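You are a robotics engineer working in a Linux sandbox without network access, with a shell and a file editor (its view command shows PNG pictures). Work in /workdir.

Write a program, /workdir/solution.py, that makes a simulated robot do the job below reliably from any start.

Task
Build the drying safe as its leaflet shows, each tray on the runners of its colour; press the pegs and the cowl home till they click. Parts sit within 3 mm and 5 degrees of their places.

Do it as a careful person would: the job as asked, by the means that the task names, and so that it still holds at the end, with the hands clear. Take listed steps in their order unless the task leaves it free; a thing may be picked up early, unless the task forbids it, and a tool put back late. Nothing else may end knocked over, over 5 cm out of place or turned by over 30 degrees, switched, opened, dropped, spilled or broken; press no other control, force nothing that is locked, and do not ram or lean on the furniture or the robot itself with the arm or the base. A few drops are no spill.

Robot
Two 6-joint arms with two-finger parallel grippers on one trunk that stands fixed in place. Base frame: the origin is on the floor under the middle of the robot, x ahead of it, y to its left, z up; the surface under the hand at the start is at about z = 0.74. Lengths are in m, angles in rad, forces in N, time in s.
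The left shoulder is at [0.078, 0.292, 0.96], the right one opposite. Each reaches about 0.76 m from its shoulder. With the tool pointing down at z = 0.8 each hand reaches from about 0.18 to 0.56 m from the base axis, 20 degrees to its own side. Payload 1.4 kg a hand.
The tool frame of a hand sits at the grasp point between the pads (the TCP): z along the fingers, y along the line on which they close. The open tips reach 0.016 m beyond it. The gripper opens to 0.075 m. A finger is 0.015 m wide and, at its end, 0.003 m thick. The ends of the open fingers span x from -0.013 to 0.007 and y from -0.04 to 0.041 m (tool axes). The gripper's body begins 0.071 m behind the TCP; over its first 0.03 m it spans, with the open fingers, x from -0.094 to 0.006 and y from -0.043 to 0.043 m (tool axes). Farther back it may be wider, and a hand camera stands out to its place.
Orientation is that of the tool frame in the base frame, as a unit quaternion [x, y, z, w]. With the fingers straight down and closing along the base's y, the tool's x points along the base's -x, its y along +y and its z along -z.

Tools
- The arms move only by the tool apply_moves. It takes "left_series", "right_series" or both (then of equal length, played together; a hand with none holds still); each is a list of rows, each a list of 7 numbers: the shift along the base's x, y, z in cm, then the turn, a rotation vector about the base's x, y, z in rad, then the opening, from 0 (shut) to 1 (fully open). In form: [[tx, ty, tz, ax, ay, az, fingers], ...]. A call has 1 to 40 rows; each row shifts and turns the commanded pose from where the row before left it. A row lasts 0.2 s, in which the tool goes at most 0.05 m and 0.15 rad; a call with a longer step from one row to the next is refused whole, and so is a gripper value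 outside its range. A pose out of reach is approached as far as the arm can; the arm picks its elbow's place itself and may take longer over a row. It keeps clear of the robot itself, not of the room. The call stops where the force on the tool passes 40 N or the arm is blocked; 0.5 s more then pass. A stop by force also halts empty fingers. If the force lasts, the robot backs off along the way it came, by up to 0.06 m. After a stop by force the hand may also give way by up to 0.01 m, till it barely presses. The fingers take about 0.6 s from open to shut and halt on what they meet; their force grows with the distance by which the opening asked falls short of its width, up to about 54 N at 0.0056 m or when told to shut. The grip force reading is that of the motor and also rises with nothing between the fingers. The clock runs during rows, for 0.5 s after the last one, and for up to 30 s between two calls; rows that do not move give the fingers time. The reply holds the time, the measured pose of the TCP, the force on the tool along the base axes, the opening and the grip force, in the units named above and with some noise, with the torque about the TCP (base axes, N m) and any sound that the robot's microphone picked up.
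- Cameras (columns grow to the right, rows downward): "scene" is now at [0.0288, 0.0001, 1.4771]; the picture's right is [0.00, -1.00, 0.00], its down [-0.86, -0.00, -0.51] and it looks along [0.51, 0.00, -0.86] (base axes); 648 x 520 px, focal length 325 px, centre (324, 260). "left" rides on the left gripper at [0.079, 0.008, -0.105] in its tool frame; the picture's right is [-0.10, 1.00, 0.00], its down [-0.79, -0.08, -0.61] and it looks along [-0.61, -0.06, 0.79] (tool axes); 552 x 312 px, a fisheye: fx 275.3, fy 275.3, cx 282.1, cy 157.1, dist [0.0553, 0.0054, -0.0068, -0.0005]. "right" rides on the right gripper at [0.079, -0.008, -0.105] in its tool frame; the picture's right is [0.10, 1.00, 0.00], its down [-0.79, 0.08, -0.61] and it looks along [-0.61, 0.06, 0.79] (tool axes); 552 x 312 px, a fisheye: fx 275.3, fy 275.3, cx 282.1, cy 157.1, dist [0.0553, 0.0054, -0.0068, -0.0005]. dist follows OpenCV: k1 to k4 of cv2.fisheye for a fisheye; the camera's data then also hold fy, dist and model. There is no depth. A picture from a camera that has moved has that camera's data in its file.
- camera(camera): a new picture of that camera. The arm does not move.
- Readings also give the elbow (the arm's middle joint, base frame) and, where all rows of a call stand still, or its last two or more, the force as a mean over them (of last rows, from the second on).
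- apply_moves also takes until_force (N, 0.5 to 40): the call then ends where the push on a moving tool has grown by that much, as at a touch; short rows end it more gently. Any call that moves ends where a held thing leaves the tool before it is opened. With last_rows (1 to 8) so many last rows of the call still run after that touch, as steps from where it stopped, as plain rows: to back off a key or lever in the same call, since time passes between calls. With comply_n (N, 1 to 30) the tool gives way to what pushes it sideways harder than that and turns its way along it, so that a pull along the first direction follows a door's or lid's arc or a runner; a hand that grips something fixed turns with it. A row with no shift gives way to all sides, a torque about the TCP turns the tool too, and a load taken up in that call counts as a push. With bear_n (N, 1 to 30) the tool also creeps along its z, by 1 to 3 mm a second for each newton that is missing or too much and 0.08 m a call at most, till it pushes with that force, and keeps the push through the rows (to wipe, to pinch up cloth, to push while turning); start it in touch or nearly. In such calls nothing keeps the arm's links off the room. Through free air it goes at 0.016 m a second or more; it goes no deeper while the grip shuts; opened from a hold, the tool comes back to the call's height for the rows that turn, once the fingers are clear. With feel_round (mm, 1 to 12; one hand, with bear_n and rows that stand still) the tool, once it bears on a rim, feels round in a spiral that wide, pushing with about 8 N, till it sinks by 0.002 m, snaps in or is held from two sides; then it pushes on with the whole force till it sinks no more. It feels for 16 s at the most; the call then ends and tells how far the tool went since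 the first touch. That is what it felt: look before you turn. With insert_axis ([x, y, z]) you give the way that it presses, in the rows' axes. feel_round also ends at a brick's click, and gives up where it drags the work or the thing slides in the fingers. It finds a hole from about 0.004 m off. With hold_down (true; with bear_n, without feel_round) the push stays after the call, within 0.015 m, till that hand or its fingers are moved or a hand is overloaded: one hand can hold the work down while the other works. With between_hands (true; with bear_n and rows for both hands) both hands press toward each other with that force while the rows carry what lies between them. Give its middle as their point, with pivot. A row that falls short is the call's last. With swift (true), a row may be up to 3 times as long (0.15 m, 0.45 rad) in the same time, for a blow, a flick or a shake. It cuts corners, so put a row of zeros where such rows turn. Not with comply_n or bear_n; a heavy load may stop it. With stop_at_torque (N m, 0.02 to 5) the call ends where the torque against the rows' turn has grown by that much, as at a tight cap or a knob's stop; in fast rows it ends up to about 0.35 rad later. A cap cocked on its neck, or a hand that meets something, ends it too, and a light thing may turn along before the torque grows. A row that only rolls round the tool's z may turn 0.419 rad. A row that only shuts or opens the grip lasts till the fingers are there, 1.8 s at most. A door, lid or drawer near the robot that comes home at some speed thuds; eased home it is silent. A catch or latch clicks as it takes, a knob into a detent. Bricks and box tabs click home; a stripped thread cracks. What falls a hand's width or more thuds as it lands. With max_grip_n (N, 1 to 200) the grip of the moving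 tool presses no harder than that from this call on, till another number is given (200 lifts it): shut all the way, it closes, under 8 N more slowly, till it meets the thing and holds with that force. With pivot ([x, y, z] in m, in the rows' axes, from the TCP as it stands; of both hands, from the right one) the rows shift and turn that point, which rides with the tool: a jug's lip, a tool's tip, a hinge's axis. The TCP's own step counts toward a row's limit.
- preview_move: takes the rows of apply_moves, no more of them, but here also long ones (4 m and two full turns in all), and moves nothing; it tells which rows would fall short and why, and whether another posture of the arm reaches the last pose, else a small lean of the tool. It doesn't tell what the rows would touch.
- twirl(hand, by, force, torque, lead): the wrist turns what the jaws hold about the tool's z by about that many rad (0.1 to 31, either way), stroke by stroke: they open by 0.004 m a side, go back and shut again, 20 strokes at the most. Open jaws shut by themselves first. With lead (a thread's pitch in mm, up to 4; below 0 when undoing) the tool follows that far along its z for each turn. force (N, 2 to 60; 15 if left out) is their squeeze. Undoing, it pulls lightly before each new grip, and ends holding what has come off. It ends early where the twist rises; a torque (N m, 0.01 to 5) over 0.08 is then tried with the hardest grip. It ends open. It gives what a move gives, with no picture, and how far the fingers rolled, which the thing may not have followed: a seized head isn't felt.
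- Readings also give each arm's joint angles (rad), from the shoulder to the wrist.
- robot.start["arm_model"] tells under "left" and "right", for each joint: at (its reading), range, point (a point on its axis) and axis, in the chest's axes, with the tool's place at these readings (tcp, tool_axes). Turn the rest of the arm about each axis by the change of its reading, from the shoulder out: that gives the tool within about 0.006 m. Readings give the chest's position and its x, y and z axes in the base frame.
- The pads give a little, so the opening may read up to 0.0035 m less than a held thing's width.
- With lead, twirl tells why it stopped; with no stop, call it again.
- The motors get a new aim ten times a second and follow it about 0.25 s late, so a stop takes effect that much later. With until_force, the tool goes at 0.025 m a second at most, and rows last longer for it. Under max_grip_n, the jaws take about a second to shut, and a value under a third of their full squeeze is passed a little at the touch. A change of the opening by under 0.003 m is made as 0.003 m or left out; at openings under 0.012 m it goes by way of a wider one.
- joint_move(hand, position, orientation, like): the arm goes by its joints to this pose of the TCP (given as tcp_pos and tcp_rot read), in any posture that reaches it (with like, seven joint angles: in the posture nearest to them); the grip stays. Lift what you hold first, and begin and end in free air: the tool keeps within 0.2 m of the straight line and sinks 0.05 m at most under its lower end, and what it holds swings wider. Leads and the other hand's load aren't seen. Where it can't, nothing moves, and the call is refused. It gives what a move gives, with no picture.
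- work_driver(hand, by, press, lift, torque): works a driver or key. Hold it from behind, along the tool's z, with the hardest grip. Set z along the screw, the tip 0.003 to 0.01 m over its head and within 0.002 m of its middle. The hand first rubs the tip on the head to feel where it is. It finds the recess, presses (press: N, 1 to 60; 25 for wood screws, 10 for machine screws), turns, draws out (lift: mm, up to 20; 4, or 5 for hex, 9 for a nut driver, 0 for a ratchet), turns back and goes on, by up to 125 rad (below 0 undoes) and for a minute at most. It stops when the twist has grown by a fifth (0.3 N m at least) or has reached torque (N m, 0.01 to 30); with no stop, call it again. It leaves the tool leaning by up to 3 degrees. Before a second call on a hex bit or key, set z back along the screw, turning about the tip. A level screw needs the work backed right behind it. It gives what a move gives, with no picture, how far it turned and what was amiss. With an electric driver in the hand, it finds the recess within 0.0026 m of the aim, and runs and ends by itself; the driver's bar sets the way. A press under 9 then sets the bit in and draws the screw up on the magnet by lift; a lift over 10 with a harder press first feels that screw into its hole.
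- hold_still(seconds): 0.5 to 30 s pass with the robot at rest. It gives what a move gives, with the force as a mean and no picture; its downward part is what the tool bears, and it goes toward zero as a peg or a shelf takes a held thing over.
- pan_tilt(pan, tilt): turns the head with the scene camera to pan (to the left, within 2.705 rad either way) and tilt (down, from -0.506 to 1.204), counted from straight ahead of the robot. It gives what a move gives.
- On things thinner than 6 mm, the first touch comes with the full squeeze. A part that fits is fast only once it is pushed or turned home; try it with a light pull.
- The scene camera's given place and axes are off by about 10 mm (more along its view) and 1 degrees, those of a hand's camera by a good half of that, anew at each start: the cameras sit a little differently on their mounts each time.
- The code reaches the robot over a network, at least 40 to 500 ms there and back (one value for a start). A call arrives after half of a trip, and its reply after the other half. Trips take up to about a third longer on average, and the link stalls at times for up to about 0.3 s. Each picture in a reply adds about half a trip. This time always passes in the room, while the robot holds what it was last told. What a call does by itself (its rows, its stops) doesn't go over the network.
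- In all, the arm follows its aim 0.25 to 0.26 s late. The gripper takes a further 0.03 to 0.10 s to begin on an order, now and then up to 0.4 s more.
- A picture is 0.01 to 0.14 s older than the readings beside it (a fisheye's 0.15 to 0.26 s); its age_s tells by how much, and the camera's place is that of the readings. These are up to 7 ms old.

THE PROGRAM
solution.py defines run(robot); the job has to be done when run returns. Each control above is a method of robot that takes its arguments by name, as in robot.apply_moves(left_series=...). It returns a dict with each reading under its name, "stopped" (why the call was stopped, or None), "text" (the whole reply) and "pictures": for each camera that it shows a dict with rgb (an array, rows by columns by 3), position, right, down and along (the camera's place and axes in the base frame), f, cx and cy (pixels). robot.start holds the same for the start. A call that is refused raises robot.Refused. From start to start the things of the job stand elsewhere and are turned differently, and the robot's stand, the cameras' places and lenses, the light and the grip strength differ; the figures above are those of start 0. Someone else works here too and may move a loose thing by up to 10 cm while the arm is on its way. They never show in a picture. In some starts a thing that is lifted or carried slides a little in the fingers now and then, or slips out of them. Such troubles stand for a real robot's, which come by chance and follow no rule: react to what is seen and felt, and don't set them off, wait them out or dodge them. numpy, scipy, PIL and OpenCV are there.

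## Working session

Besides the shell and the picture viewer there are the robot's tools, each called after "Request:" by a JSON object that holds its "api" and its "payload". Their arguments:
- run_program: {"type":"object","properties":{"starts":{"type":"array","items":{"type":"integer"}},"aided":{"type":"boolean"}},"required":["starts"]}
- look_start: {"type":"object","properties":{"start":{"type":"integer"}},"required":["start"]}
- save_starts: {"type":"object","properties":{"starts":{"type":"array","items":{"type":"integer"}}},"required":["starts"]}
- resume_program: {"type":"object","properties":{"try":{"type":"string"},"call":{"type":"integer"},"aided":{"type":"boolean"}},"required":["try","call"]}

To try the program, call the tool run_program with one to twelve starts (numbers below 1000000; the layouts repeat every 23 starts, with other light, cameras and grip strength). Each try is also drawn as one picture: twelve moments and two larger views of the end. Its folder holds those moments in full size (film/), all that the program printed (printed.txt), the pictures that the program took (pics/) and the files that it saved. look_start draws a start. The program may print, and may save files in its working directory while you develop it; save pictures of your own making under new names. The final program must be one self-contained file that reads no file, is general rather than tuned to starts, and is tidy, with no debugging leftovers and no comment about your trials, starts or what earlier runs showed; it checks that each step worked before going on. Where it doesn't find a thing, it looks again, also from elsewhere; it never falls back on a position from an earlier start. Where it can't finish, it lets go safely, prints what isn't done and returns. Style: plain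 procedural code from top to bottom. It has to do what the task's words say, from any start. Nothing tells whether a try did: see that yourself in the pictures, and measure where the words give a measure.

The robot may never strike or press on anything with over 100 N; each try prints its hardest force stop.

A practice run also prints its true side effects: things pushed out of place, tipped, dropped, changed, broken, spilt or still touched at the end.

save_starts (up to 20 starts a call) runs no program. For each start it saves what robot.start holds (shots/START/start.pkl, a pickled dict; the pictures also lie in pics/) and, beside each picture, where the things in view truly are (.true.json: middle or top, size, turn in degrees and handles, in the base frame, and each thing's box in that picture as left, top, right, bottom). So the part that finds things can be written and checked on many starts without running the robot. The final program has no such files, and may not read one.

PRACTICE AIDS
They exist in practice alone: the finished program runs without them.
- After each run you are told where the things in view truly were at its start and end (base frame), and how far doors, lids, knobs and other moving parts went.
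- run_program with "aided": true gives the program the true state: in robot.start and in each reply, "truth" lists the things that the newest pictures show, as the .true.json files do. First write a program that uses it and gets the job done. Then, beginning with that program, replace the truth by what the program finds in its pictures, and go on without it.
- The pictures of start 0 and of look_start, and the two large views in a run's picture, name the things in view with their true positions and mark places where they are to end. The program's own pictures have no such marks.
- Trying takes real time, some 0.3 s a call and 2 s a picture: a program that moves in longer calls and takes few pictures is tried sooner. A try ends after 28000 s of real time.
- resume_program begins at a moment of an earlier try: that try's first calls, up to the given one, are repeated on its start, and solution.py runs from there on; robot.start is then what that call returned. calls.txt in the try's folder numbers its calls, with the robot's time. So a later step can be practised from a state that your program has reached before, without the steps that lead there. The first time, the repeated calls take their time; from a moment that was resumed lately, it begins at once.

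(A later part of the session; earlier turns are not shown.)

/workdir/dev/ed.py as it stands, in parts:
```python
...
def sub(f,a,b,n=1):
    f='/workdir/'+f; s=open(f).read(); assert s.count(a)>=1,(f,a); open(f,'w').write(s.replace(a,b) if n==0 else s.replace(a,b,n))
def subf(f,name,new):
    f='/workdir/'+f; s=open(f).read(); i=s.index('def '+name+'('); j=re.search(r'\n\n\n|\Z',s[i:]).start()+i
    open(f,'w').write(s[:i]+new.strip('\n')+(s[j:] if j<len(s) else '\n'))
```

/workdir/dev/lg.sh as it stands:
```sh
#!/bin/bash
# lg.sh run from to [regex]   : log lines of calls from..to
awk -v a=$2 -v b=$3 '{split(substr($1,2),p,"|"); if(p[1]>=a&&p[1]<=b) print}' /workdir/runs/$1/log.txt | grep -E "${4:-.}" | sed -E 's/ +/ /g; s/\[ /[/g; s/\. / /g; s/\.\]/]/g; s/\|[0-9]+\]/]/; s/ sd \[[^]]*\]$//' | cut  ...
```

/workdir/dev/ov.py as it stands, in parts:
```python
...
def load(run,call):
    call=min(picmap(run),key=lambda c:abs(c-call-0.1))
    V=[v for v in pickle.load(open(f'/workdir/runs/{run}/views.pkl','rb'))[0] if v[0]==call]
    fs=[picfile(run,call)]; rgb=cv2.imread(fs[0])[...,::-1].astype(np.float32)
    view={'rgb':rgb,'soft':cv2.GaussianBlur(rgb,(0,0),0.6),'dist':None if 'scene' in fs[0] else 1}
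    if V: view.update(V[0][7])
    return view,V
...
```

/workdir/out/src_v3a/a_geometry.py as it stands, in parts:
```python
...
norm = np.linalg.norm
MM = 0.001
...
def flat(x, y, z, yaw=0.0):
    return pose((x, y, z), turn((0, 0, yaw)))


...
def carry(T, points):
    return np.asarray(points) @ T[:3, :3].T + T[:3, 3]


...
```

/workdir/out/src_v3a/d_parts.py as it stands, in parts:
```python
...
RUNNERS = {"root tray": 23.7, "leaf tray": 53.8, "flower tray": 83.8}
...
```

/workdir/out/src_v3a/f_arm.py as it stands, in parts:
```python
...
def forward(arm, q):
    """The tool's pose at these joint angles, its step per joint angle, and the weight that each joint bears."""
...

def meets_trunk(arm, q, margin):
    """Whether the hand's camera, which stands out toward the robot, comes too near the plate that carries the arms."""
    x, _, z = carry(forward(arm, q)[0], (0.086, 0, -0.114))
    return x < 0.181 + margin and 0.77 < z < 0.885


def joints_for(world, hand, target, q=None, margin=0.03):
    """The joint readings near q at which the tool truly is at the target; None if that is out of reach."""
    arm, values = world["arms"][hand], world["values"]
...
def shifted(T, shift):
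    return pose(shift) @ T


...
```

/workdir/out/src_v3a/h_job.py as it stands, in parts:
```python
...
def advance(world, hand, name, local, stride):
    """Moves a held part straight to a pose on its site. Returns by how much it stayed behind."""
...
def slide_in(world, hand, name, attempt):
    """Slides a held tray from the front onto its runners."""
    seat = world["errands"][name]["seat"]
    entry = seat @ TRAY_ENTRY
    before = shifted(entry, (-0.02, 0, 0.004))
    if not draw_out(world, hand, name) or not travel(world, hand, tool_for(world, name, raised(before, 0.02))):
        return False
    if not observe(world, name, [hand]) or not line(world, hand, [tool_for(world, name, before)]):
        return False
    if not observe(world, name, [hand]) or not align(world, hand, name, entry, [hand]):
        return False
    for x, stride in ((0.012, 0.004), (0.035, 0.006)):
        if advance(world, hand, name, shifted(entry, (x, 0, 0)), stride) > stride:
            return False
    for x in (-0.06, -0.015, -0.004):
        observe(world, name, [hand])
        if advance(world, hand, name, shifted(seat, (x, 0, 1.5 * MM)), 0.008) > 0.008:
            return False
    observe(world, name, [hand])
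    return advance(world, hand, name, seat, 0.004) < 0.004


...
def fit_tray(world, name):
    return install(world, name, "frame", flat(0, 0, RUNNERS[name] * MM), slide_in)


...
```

```bash
cd /workdir; dev/lg.sh 024_start11 106 157 | grep -v "see l frame OK" | cut -c1-130
```

```text
[106] see l leaf tray OK q0.61 chi2 [-0.1 0.1 0.1 0.1 0 -0 ]
[106] =observe True leaf tray [-61.9 -0.4 55.3 0.2 0.1 -0.2]
[107] move l [505 -53 823] by [47.3 1.1 0.4] err [-0.6 -0.8 -0.6 0.4 0.4 -0.3] F [-0.7 -0.3 -0.4] op11.2
[107] =advance 0.4 [-0.4 -0.4 -0.5 0.4 0.4 -0.3]
[108] see l leaf tray OK q0.64 chi17 [0.2 -0.2 0 0.3 -0.2 0.3]
[108] =observe True leaf tray [-15.3 -0.4 54.7 0.4 0.3 -0.2]
[109] move l [515 -53 823] by [11.3 0.7 0.7] err [-1 -0.7 -1.3 0.4 0.1 -0 ] F [-2 0.4 0.2] op11.2
[109] =advance 1.0 [-0.9 -0.4 -1.2 0.4 0 -0 ]
[110] see l leaf tray OK q0.63 chi5 [0.1 0 0.1 0.1 -0.2 0.1]
[110] =observe True leaf tray [-4.9 -0.8 54.5 0.3 0 -0.1]
[111] move l [519 -53 821] by [5 1 -0.6] err [0.1 -1.2 1.8 0 -0.2 -0 ] F [-1.4 0.6 0.4] op11.2
[111] =advance 0.2 [0.2 -1.2 1.8 0 -0.3 -0 ]
[111] =slide_in True
[111] let_go left leaf tray
[111] set_grip left 0.019
[113] move l [521 -56 861] by [0.1 0.3 36 ] err [0.8 -1 3.5 -0 -0.1 -0 ] F [-0.9 0.1 -0.6] op19.0
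[113] is_seated left leaf tray
[114] see l leaf tray OK q0.51 chi2 [-3 -0.9 0.2 -0.2 -0 -0.1]
[114] =observe True leaf tray [-2.9 -0.9 54 -0.2 -0 -0 ]
[115] move l [316 373 1000] by [-206.1 429.9 135.7] err [0.4 0.5 -2.2 0.7 -0.2 0.2] F [0.4 -0.1 0.4] op19.0
[115] set_grip right 0.075
[116] move r [425 -36 894] by [106.7 337.4 -107.4] err [0.8 0.4 -0.8 -0.5 0.2 0.4] F [0 -0.4 0.6] op75.1
[117] see r frame OK q0.62 chi1 [-0.5 -0.9 0.7 -0.1 0.1 -0.2]
[117] see r leaf tray OK q0.58 chi7 [-1.1 -0.6 0.5 -0.1 0.3 -0.3]
[117] =observe True leaf tray [-3 -1.1 54.1 -0.2 0 -0.1]
[117] set_grip right 0.075
[118] move r [467 -126 892] by [41.6 -90.4 -1.3] err [0.7 1.3 0.4 -0.1 0 -0.5] F [-0.7 0.6 0.7] op75.1
[119] see r frame OK q0.68 chi1 [1 -0.1 -0.7 0.1 -0.1 -0.1]
[119] see r leaf tray OK q0.62 chi3 [0.5 0.7 -0.7 0.1 -0.3 -0.3]
[119] =observe True leaf tray [-2.9 -1.1 53.9 -0.1 0 -0.1]
[119] =is_seated False
[119] plan right leaf tray (array([-8., 0., 25]), 'pitch', 32, 'yaw', 0)
[119] take right leaf tray
[119] set_grip right 0.028
[121] move r [517 -46 869] by [49.7 78.5 -22.1] err [1.3 0.3 2.2 0.3 0 0 ] F [0.5 -0.2 0.4] op27.9
[122] see r frame OK q0.68 chi1 [-0.4 0.3 0.1 -0.3 0.1 -0.1]
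[122] see r leaf tray OK q0.56 chi6 [-0.7 0 0.8 0.1 0.4 0.2]
[122] =observe True leaf tray [-2.9 -1.1 54 -0.1 0.1 -0.1]
[123] move r [517 -44 846] by [-1.4 1.2 -24.6] err [0.7 -0.3 0.4 0.1 0.1 -0.1] F [-0.8 0.6 -0.1] op27.9
[124] see r frame OK q0.72 chi0 [-0 0.1 -0 0 -0.1 0.1]
[124] see r leaf tray OK q0.54 chi4 [-0.9 -0.1 0.7 -0 0.2 0.1]
[124] =observe True leaf tray [-3 -1.1 54.1 -0.1 0.1 -0.1]
[125] move r [517 -44 825] by [-0.9 0.7 -22.3] err [-0 0.3 -1.6 0 0.1 0.2] F [-0.1 0.3 -0.1] op27.9
[126] move r [517 -44 825] by [0.1 -0.3 1.5] err [-0.4 -0.3 0.8 -0.2 0.3 -0.2] F [1.4 1.2 0.1] op27.9
[127] see r frame OK q0.71 chi1 [0.2 -0 0.4 -0 -0.1 0 ]
[127] see r leaf tray OK q0.59 chi10 [-0.9 0.1 0.5 0.3 0.1 0.4]
[127] =observe True leaf tray [-3.1 -1.1 54.1 -0 0.2 0 ]
[128] move r [517 -44 825] by [0.4 0.3 -0.2] err [-1.7 -1.3 -2.9 -0.2 0.1 0.1] F [3 1.5 -0.4] op27.9
[129] move r [517 -44 825] by [1.7 1.3 2.8] err [-0.8 -0.1 -1 -0 -0 0.1] F [-0.9 -0.7 0.3] op27.9
[129] grasp right leaf tray
[129] set_grip right 0
[131] see r leaf tray OK q0.62 chi0 [0.6 -0.1 -0.2 0.1 -0.1 0.1]
[131] =grasp True
[131] =take True
[131] slide_in
[132] move r [363 -41 829] by [-153.4 2.6 5.4] err [-2 -1.2 -3.1 -0.2 0.2 0.1] F [0.6 0.2 -0.5] op11.2
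[133] move r [363 -42 853] by [2.1 0.8 27 ] err [-1.3 -2.6 -3.4 -0.3 0.3 -0 ] F [-0.6 0 -1.5] op11.2
[134] see r frame OK q0.64 chi4 [0.5 -1.6 0.5 0.3 0.4 -0.5]
[134] see r leaf tray OK q0.65 chi2 [0.4 0.1 -0.2 -0.1 -0.1 0.1]
[134] =observe True leaf tray [-159.1 -1.4 79.8 -0.3 2.8 0.2]
[135] move r [364 -43 834] by [2.1 1.6 -15.9] err [0.6 -0.4 0.3 0 -0.2 0.1] F [-0.5 0.1 0.1] op11.2
[136] see r frame OK q0.59 chi4 [-0.2 -1 -1.2 0.1 0.5 -0.5]
[136] see r leaf tray OK q0.65 chi1 [0.2 0.1 -0.1 -0.1 -0.1 0.1]
[136] =observe True leaf tray [-156.3 0 64.7 0 2.3 0.2]
[136] align
[137] move r [384 -43 829] by [19.5 -0.1 -4.8] err [-0.3 0.8 0.8 0.2 -0.3 0.3] F [-0.6 -0.3 -0.1] op11.2
[138] move r [384 -43 829] by [0.2 -0.7 -0.8] err [0.5 0.7 -0.1 0 -0.1 -0 ] F [-1.3 0.1 -1.2] op11.2
[139] move r [384 -43 829] by [-0.5 -0.6 0.1] err [-1.8 -0.5 -0.8 -0.2 0.3 0.1] F [0.6 1.4 -0.6] op11.2
[140] see r frame OK q0.57 chi1 [0.5 0.2 0.4 0.1 -0.1 0 ]
[140] see r leaf tray OK q0.63 chi1 [0 0 -0.1 -0 0 0.1]
[140] =observe True leaf tray [-139.1 -0.6 58.8 -0.3 2.9 0.1]
[140] =align True [-2.1 -0.6 -1.1 -0.3 0.4 0.1] 1.2
[141] move r [396 -43 830] by [14 0.4 1 ] err [-0.2 -1 0.7 0.1 0 0.1] F [-1.3 -1.3 -0.6] op11.2
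[141] =advance 0.1 [-0.2 -1 0.7 0.1 0 0.1]
[142] move r [419 -43 830] by [23.2 0.9 -0.7] err [0.4 0.2 -0.3 -0 0.2 0 ] F [-1 -1.2 -0.8] op11.2
[142] =advance -0.4 [0.4 0.1 -0.3 -0 0.2 0 ]
[143] see r frame OK q0.65 chi2 [-0 -0.9 -0.4 -0 0.2 -0.1]
[143] see r leaf tray OK q0.58 chi1 [0.1 -0 -0 -0.1 -0 -0 ]
[143] =observe True leaf tray [-101.7 0.9 59.6 -0 2.6 0 ]
[144] move r [460 -44 825] by [40.5 -1 -4.2] err [-1.5 0.1 1.1 -0.1 0.1 -0.2] F [-1.2 -0.5 0.1] op11.2
[144] =advance 1.5 [-1.4 -0.2 1.1 -0.1 0.1 -0.2]
[145] see r frame OK q0.67 chi4 [1 -0.8 0.1 -0 -0.2 -0.1]
[145] see r leaf tray OK q0.56 chi1 [-0 0 -0 -0.1 0 0 ]
[145] =observe True leaf tray [-62 0.5 56.4 -0.1 0.3 -0.1]
[146] move r [505 -45 825] by [46.8 -0.9 -0.9] err [-0.3 0.2 0.8 -0.1 0.1 -0 ] F [-1.2 -0.6 -0.2] op11.2
[146] =advance 0.1 [-0 -0.4 0.8 -0.1 0.1 -0.1]
[147] see r frame OK q0.71 chi2 [-0.1 -0.8 -0.2 -0 0.1 -0 ]
[147] see r leaf tray OK q0.59 chi4 [-0.1 0.1 -0.1 -0 0.1 0.1]
[147] =observe True leaf tray [-15.1 0.4 56.3 -0.1 -0 -0 ]
[148] move r [516 -45 825] by [11.1 -0.5 -0.9] err [-0 0.8 1.2 -0.1 -0 -0.1] F [-2.9 -0.5 0.1] op11.2
[148] =advance 0.0 [0.1 0.5 1.2 -0.1 -0 -0.2]
[149] see r frame OK q0.72 chi1 [0 -0.4 -0.2 -0 0 -0.1]
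[149] see r leaf tray OK q0.59 chi8 [-0.5 0.1 0.2 0.1 0.2 0.3]
[149] =observe True leaf tray [-4 0.8 56.6 -0 -0 -0.1]
[150] move r [520 -45 823] by [4 -0.8 -2.8] err [0.3 0.8 1.2 0.1 0.1 -0.2] F [-1.8 -0.4 -0.2] op11.2
[150] =advance 0.5 [0.3 0.7 1.2 0.1 0.1 -0.2]
[150] =slide_in True
[150] let_go right leaf tray
[150] set_grip right 0.019
[152] move r [521 -44 862] by [-0.1 -0.5 36 ] err [0 -0.2 0.8 0 0 0.1] F [-0.8 -0.3 -0.4] op19.0
[152] is_seated right leaf tray
[153] see r frame OK q0.65 chi1 [0.6 -0.1 0.5 -0 -0.1 -0 ]
[153] see r leaf tray OK q0.51 chi10 [-4.1 0.6 3.9 1.1 1.4 0.5]
[153] =observe True leaf tray [-3.8 0.6 57.4 1 1.3 0.5]
[154] move r [322 -374 1001] by [-199.5 -329.4 138.9] err [0.7 1.2 0.8 -0.2 -0.3 -0.2] F [0.4 0.3 1.2] op19.0
[154] set_grip left 0.075
[156] move l [425 -63 889] by [110.7 -435.6 -108.4] err [0.4 0.7 -0.8 -0 0.3 0 ] F [-1.5 1.1 0.5] op74.5
[157] see l leaf tray OK q0.58 chi62 [2.7 0.2 -2.8 -0.5 -1 0.2]
[157] =observe True leaf tray [-1.9 0.9 54.9 0.6 0.3 0.7]
[157] =is_seated True
[157] #### STEP flower tray real 338s cpu 31s
[157] find flower tray
```

```bash
cd /workdir; dev/lg.sh 024_start25 76 84; echo; dev/lg.sh 024_start11 352 357; echo; grep -E "chi(6[0-9]|[7-9][0-9]|[0-9]{3})" runs/024*/log.txt runs/023*/log.txt| grep OK | sed -E 's/ +/ /g; s/ sd .*//; s/runs.//; s/.log.txt//'
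```

```text
[76] move l [335 301 769] by [-5.5 0 -3.4] err [2.8 -0.3 0 -0 -0.2 0 ] F [-0.5 0 0.6] op28.1
[77] move l [335 301 769] by [-2.8 0.3 -0.1] err [1.7 -0.2 0.5 -0 0.1 0 ] F [-0.3 -0.3 -1.3] op28.1
[78] move l [335 301 769] by [-1.7 0.2 -0.5] err [2.6 -0 1.6 -0.1 -0.6 0.1] F [1.5 0.7 -0.1] op28.1
[79] move l [338 301 808] by [0.1 0.1 36.5] err [-0.4 0.7 0.5 0 -0.2 0.1] F [-0.2 -0.3 -1.8] op28.1
[79] =take False
[79] find leaf tray
[80] TEXT ["left hand out of reach, approached as far as the arm can: row 8 (row 8: the arm would meet the robot's body; short by 0.014 m and 0.017 ra
[80] move l STOPPED [253 293 844] by [-85.2 -8.4 35.9] err [13.9 1.7 15.3 -0.2 -0.2 -0.8] F [0.7 -0.1 0.7] op28.1
[80] travel FAILED
[81] move l [291 293 831] by [24.6 -1.8 -27.9] err [1.2 -1.6 -0.2 0.4 -0.2 0.2] F [-1.2 0.4 0.5] op28.1
[82] see l leaf tray OK q0.69 chi1 [-0.2 0.2 0 0.3 0.1 0 ]
[82] =find True
[82] plan left leaf tray (array([8., 0., 25]), 'pitch', 32, 'yaw', 0)
[82] take left leaf tray
[82] set_grip left 0.028
[83] move l [336 301 815] by [43.3 9.2 -16.3] err [-2.8 -0 0.8 0.1 0.5 -0.1] F [0 -0.5 0.4] op28.1
[84] see l leaf tray OK q0.73 chi1 [-0.5 0.4 -0 0 -0.2 0.1]

[352] move r [463 -50 890] by [0 -0.5 36.1] err [1.1 -0.4 -1.4 -0 -0.1 0 ] F [-0.1 0.6 -1.2] op12.9
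[352] is_seated right 4 screen
[353] see l frame OK q0.59 chi6 [1 1.4 0.1 -0.2 -0.1 0.1]
[353] see l 4 screen OK q0.66 chi1 [-0.2 -0.5 0.8 -0.4 0 0.2]
[353] =observe True 4 screen [-65.8 -0 14.2 -0.3 -0.3 90.2]
[353] =is_seated True
[353] #### STEP roof real 765s cpu 63s
[353] find roof
[354] TEXT ["right hand out of reach, approached as far as the arm can: row 19 (row 19: the arm would meet the robot's body; short by 0.011 m and 0.0 
[354] move r STOPPED [273 -243 843] by [-190.7 -192.5 -45.3] err [0 2.4 65.4 -0.1 0.1 0.8] F [-0.1 1.1 0.2] op12.9
[354] travel FAILED
[355] move r [310 -234 831] by [37.1 6.8 -76.9] err [-4.2 0.6 -0.1 0.4 -0.5 -0.6] F [-1.7 -0.4 0.3] op12.9
[356] see r roof OK q0.76 chi0 [2.1 2 -0.5 -0 0.1 -1.5]
[356] =find True
[356] plan right roof (array([-6.8, -1.8, 27.5]), 'pitch', 30, 'yaw', 15)
[356] take right roof
[357] move l [317 373 999] by [-35.8 330.1 27.6] err [1.1 -1 3.1 -0.1 -0.2 0.1] F [-0.4 0.2 -0.4] op75.1
[357] set_grip right 0.062

024_start11:[157|305] see l leaf tray OK q0.58 chi62 [ 2.7 0.2 -2.8 -0.5 -1. 0.2]
024_start17:[189|314] see r 3. screen OK q0.47 chi63 [ 0. 0.3 0. -0.4 0. -0.2]
024_start17:[263|440] see r 4. screen OK q0.66 chi74 [ 0. 0.2 0. -0.3 0. -0.4]
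024_start22:[104|181] see r leaf tray OK q0.52 chi68 [ 6.9 0.5 -3.7 0.2 -1.4 -0.1]
024_start23:[344|543] see l roof OK q0.63 chi67 [ 0.4 -0.7 -8.1 0.4 -0.1 0.1]
024_start24:[88|167] see l leaf tray OK q0.59 chi652 [-0.1 -0. -4.1 -0. 0.7 -0.2]
024_start25:[118|225] see r leaf tray OK q0.55 chi61 [ 3.2 -0.8 -1.8 -0.6 -0.4 -0.9]
024_start25:[126|242] see l flower tray OK q0.75 chi922 [23.1 0.6 -0.3 -0.1 0.1 0.1]
024_start25:[475|893] see r cowl OK q0.61 chi93 [ 2.3 1.4 0.2 1.2 -4.8 0. ]
024_start9:[93|145] see l leaf tray OK q0.63 chi618 [ 0.3 0.1 -3.8 0. 0.4 -0.1]
023_start14:[315|504] see r roof OK q0.63 chi646 [ 0. 0. -3.8 0.1 -0.1 0.3]
023_start14:[317|506] see l roof OK q0.61 chi97 [-0.1 0.1 3.9 -0.3 0.1 -0.2]
023_start14:[318|506] see r roof OK q0.64 chi81 [ 0.7 0.5 -3.4 0.4 -0. 0. ]
```

```bash
cd /workdir; ls runs/024_start11 | head -30; python dev/sm.py 023 024 | grep -E "==|tray" | sed -E 's/ +[0-9]+\+.*\[/ [/' | paste - - - - | sed -E 's/ tray//g; s/\t/ /g'
```

```text
calls.txt
ck_back_peg.pkl
ck_back_screen.pkl
ck_cowl.pkl
ck_end.pkl
ck_flower_tray.pkl
ck_front_peg.pkl
ck_front_screen.pkl
ck_leaf_tray.pkl
ck_left_screen.pkl
ck_right_screen.pkl
ck_roof.pkl
ck_root_tray.pkl
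ck_survey.pkl
film
film.png
log.txt
pics
printed.txt
solution.py
views.pkl
== 023_start14 root [-1.8 1.1 25.1 0.1 0.5 0.1] leaf [ 0.9 -0.7 53.8 -0.3 0. 0.1] flower [-0.7 0.1 84.1 0. 0.1 0. ]
== 023_start8 root [-1.9 0.8 24.6 0.2 0.4 0.1] leaf [-1.7 -0.1 54.7 0.3 0.6 0. ] flower [-0.5 0.1 84.2 0. 0. 0.1]
== 024_start11 root [ 1.2 -0.3 23.7 -0.3 0. -0.3] leaf [-1.9 0.9 54.9 0.6 0.3 0.7] flower [ 0.5 -0.6 84.2 -0.1 0.1 0. ]
== 024_start16 root [ 0.4 0.8 25.1 -0. -1.1 0. ] leaf [-0.6 0.9 54. -0.6 0.1 -0.2] flower [-1.9 -0.7 83.8 -0.1 0.1 -0.1]
== 024_start17 root [ 0.3 0.1 23.8 -0.4 0.1 -0.3] leaf [-0.5 0. 54. -0.3 -0. -0.1] flower [-1.8 0.7 84.4 -0.1 0.1 -0.2]
== 024_start19 root [-1.5 0.6 24.9 0. 0.6 -0.2] leaf [-0.9 0.6 55.2 -0. 0.7 -0. ] flower [-0.3 -0.9 84.1 -0.1 0.1 0.2]
== 024_start21 root [-1. -0.4 24.1 -0.1 0.1 -0.5] leaf [-0.6 0.8 53.9 0.2 0.4 -0.3] flower [-0.2 -0.1 84.2 -0.1 0. -0.2]
== 024_start22 root [-1. -0.3 23.9 0.1 0. 0.2] leaf [-1.6 -0.8 54.3 -0.1 -0.2 -0.4] flower [-0.7 0.3 84.2 -0. -0. 0.1]
== 024_start23 root [ 0.8 -0.4 23.9 -0.1 -0.1 0.2] leaf [-1.8 0.2 54.3 0.2 0.3 0.1] flower [-0.7 -0.5 84.4 -0.3 0. 0.2]
== 024_start24 root [-0.2 0.4 23.5 -0.2 -0.1 -0.1] leaf [ 0.2 0.2 53.9 -0.2 -0. -0.2] flower [ 0.7 -0.4 84.2 -0.2 0.1 0.1]
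== 024_start25 root [-0.4 -0.6 23.9 -0.2 -0. -0.5] leaf [-2.5 -0.1 54.2 -0.1 0.2 -0.4] flower [-0.4 0.8 84.3 -0.1 0.1 0.1]
== 024_start9 root [-0.3 0.9 24. -0. 0.3 -0.5] leaf [-1.1 1. 55.9 1.2 0. -0. ] flower [-0.6 0.4 84.1 -0. 0. -0.2]
```

```bash
cd /workdir; cat > dev/t20.py <<'E'
import sys,pickle,glob,re,numpy as np
sys.path.insert(0,'/workdir'); 
src=''.join(open(f).read() for f in sorted(glob.glob('/workdir/src/*.py'))); exec(src)
np.set_printoptions(precision=0,suppress=True,linewidth=200)
for run,tgt in (('024_start25',(253,293,844)),('024_start11',(273,-243,843))):
    V,M=pickle.load(open(f'/workdir/runs/{run}/views.pkl','rb')); w,_=pickle.load(open(f'/workdir/runs/{run}/ck_end.pkl','rb'))
    for hand,q0,q1,q,aim,lag,free in M:
        a=w['arms'][hand]
        if norm(forward(a,q1)[0][:3,3]*1e3-tgt)<1.5:
            for t,x in (('from',q0),('to',q1),('got',q)):
                T=forward(a,x)[0]; print(run,t,T[:3,3]*1e3,'cam',carry(T,(0.086,0,-0.114))*1e3,'pitch',round(np.degrees(np.arccos(-T[2,2]))),x.round(2).tolist())
# all reached poses with camera x<190
P=[]
for run in glob.glob('/workdir/runs/02[2-4]*'):
    V,M=pickle.load(open(f'{run}/views.pkl','rb')); w,_=pickle.load(open(f'{run}/ck_end.pkl','rb'))
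    for hand,q0,q1,q,aim,lag,free in M:
        c=carry(forward(w['arms'][hand],q)[0],(0.086,0,-0.114))*1e3
        if c[0]<180 and c[2]<990: P.append(c)
P=np.array(P); print(P[np.argsort(P[:,2])].T)
E
OMP_NUM_THREADS=1 python dev/t20.py
```

```text
024_start25 from [338. 302. 808.] cam [202. 307. 851.] pitch 35 [-0.01, -0.02, 2.71, -0.17, 1.55, -0.05]
024_start25 to [253. 293. 844.] cam [118. 291. 891.] pitch 34 [0.06, -0.61, 2.86, 0.3, 1.62, 0.06]
024_start25 got [267. 295. 859.] cam [132. 294. 906.] pitch 34 [0.03, -0.57, 2.78, 0.34, 1.59, 0.03]
024_start11 from [464. -50. 888.] cam [ 467. -186.  933.] pitch 35 [0.45, 0.61, 1.42, 0.79, 1.04, -1.1]
024_start11 to [ 273. -243.  843.] cam [ 144. -276.  893.] pitch 32 [0.31, -0.4, 2.77, 0.21, 1.63, 0.01]
024_start11 got [ 273. -241.  908.] cam [ 145. -275.  959.] pitch 32 [0.32, -0.54, 2.56, 0.57, 1.63, 0.0]
[[ 145.  155.  162.  145.  138.  153.  150.  145.  146.  148.  157.  153.  143.  141.  155.  150.  155.  161.  144.  157.  155.  156.  168.  132.  145.]
 [ 294.  291.  294.  287.  290.  293.  287.  285.  293.  292.  295. -285.  274.  297. -280. -292. -258. -255. -275. -272. -284. -279.  288.  294. -275.]
 [ 888.  889.  889.  890.  890.  891.  891.  891.  892.  892.  892.  893.  893.  893.  893.  894.  894.  894.  895.  895.  896.  896.  901.  906.  959.]]
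```

```bash
cd /workdir; cat dev/ed.py; python - <<'E'
import sys; sys.path.insert(0,'dev')
from ed import *
subf('src/f_arm.py','meets_trunk','''def meets_trunk(arm, q, margin):
    """Whether the hand's camera, which stands out toward the robot, comes too near the plate that carries the arms or
    the arm's own shoulder."""
    camera = carry(forward(arm, q)[0], (0.086, 0, -0.114))
    if camera[2] < 0.885:
        return camera[0] < 0.181 + margin and camera[2] > 0.77
    return camera[2] < 1.03 and norm((camera - arm["points"][0])[:2]) < 0.082 + margin
''')
sub('src/h_job.py','flat(0, 0, RUNNERS[name] * MM), slide_in','flat(0.8 * MM, 0, RUNNERS[name] * MM), slide_in')
sub('src/h_job.py','''    return advance(world, hand, name, seat, 0.004) < 0.004
''','''    return advance(world, hand, name, shifted(seat, (0.5 * MM, 0, 0)), 0.004) < 0.004
''')
E
python dev/build.py dev; grep -n "def subf" -A8 dev/ed.py | head -1; python - <<'E'
import pickle
w,_=pickle.load(open('/workdir/runs/024_start11/ck_end.pkl','rb')); print(w['arms']['left']['points'].round(3), w['arms']['left']['low'], w['arms']['left']['high'])
E
```

```text
import re
def sub(f,a,b,n=1):
    f='/workdir/'+f; s=open(f).read(); assert s.count(a)>=1,(f,a); open(f,'w').write(s.replace(a,b) if n==0 else s.replace(a,b,n))
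def subf(f,name,new):
    f='/workdir/'+f; s=open(f).read(); i=s.index('def '+name+'('); j=re.search(r'\n\n\n|\Z',s[i:]).start()+i
    open(f,'w').write(s[:i]+new.strip('\n')+(s[j:] if j<len(s) else '\n'))
4:def subf(f,name,new):
[[0.06  0.3   0.919]
 [0.076 0.312 0.96 ]
 [0.093 0.324 1.223]
 [0.296 0.472 1.251]
 [0.328 0.496 1.177]
 [0.296 0.473 1.142]] [-2.58309 -1.53589  0.03491 -1.53589  0.03491 -2.05949] [3.01942 2.05949 3.05433 1.53589 3.10669 2.05949]
```

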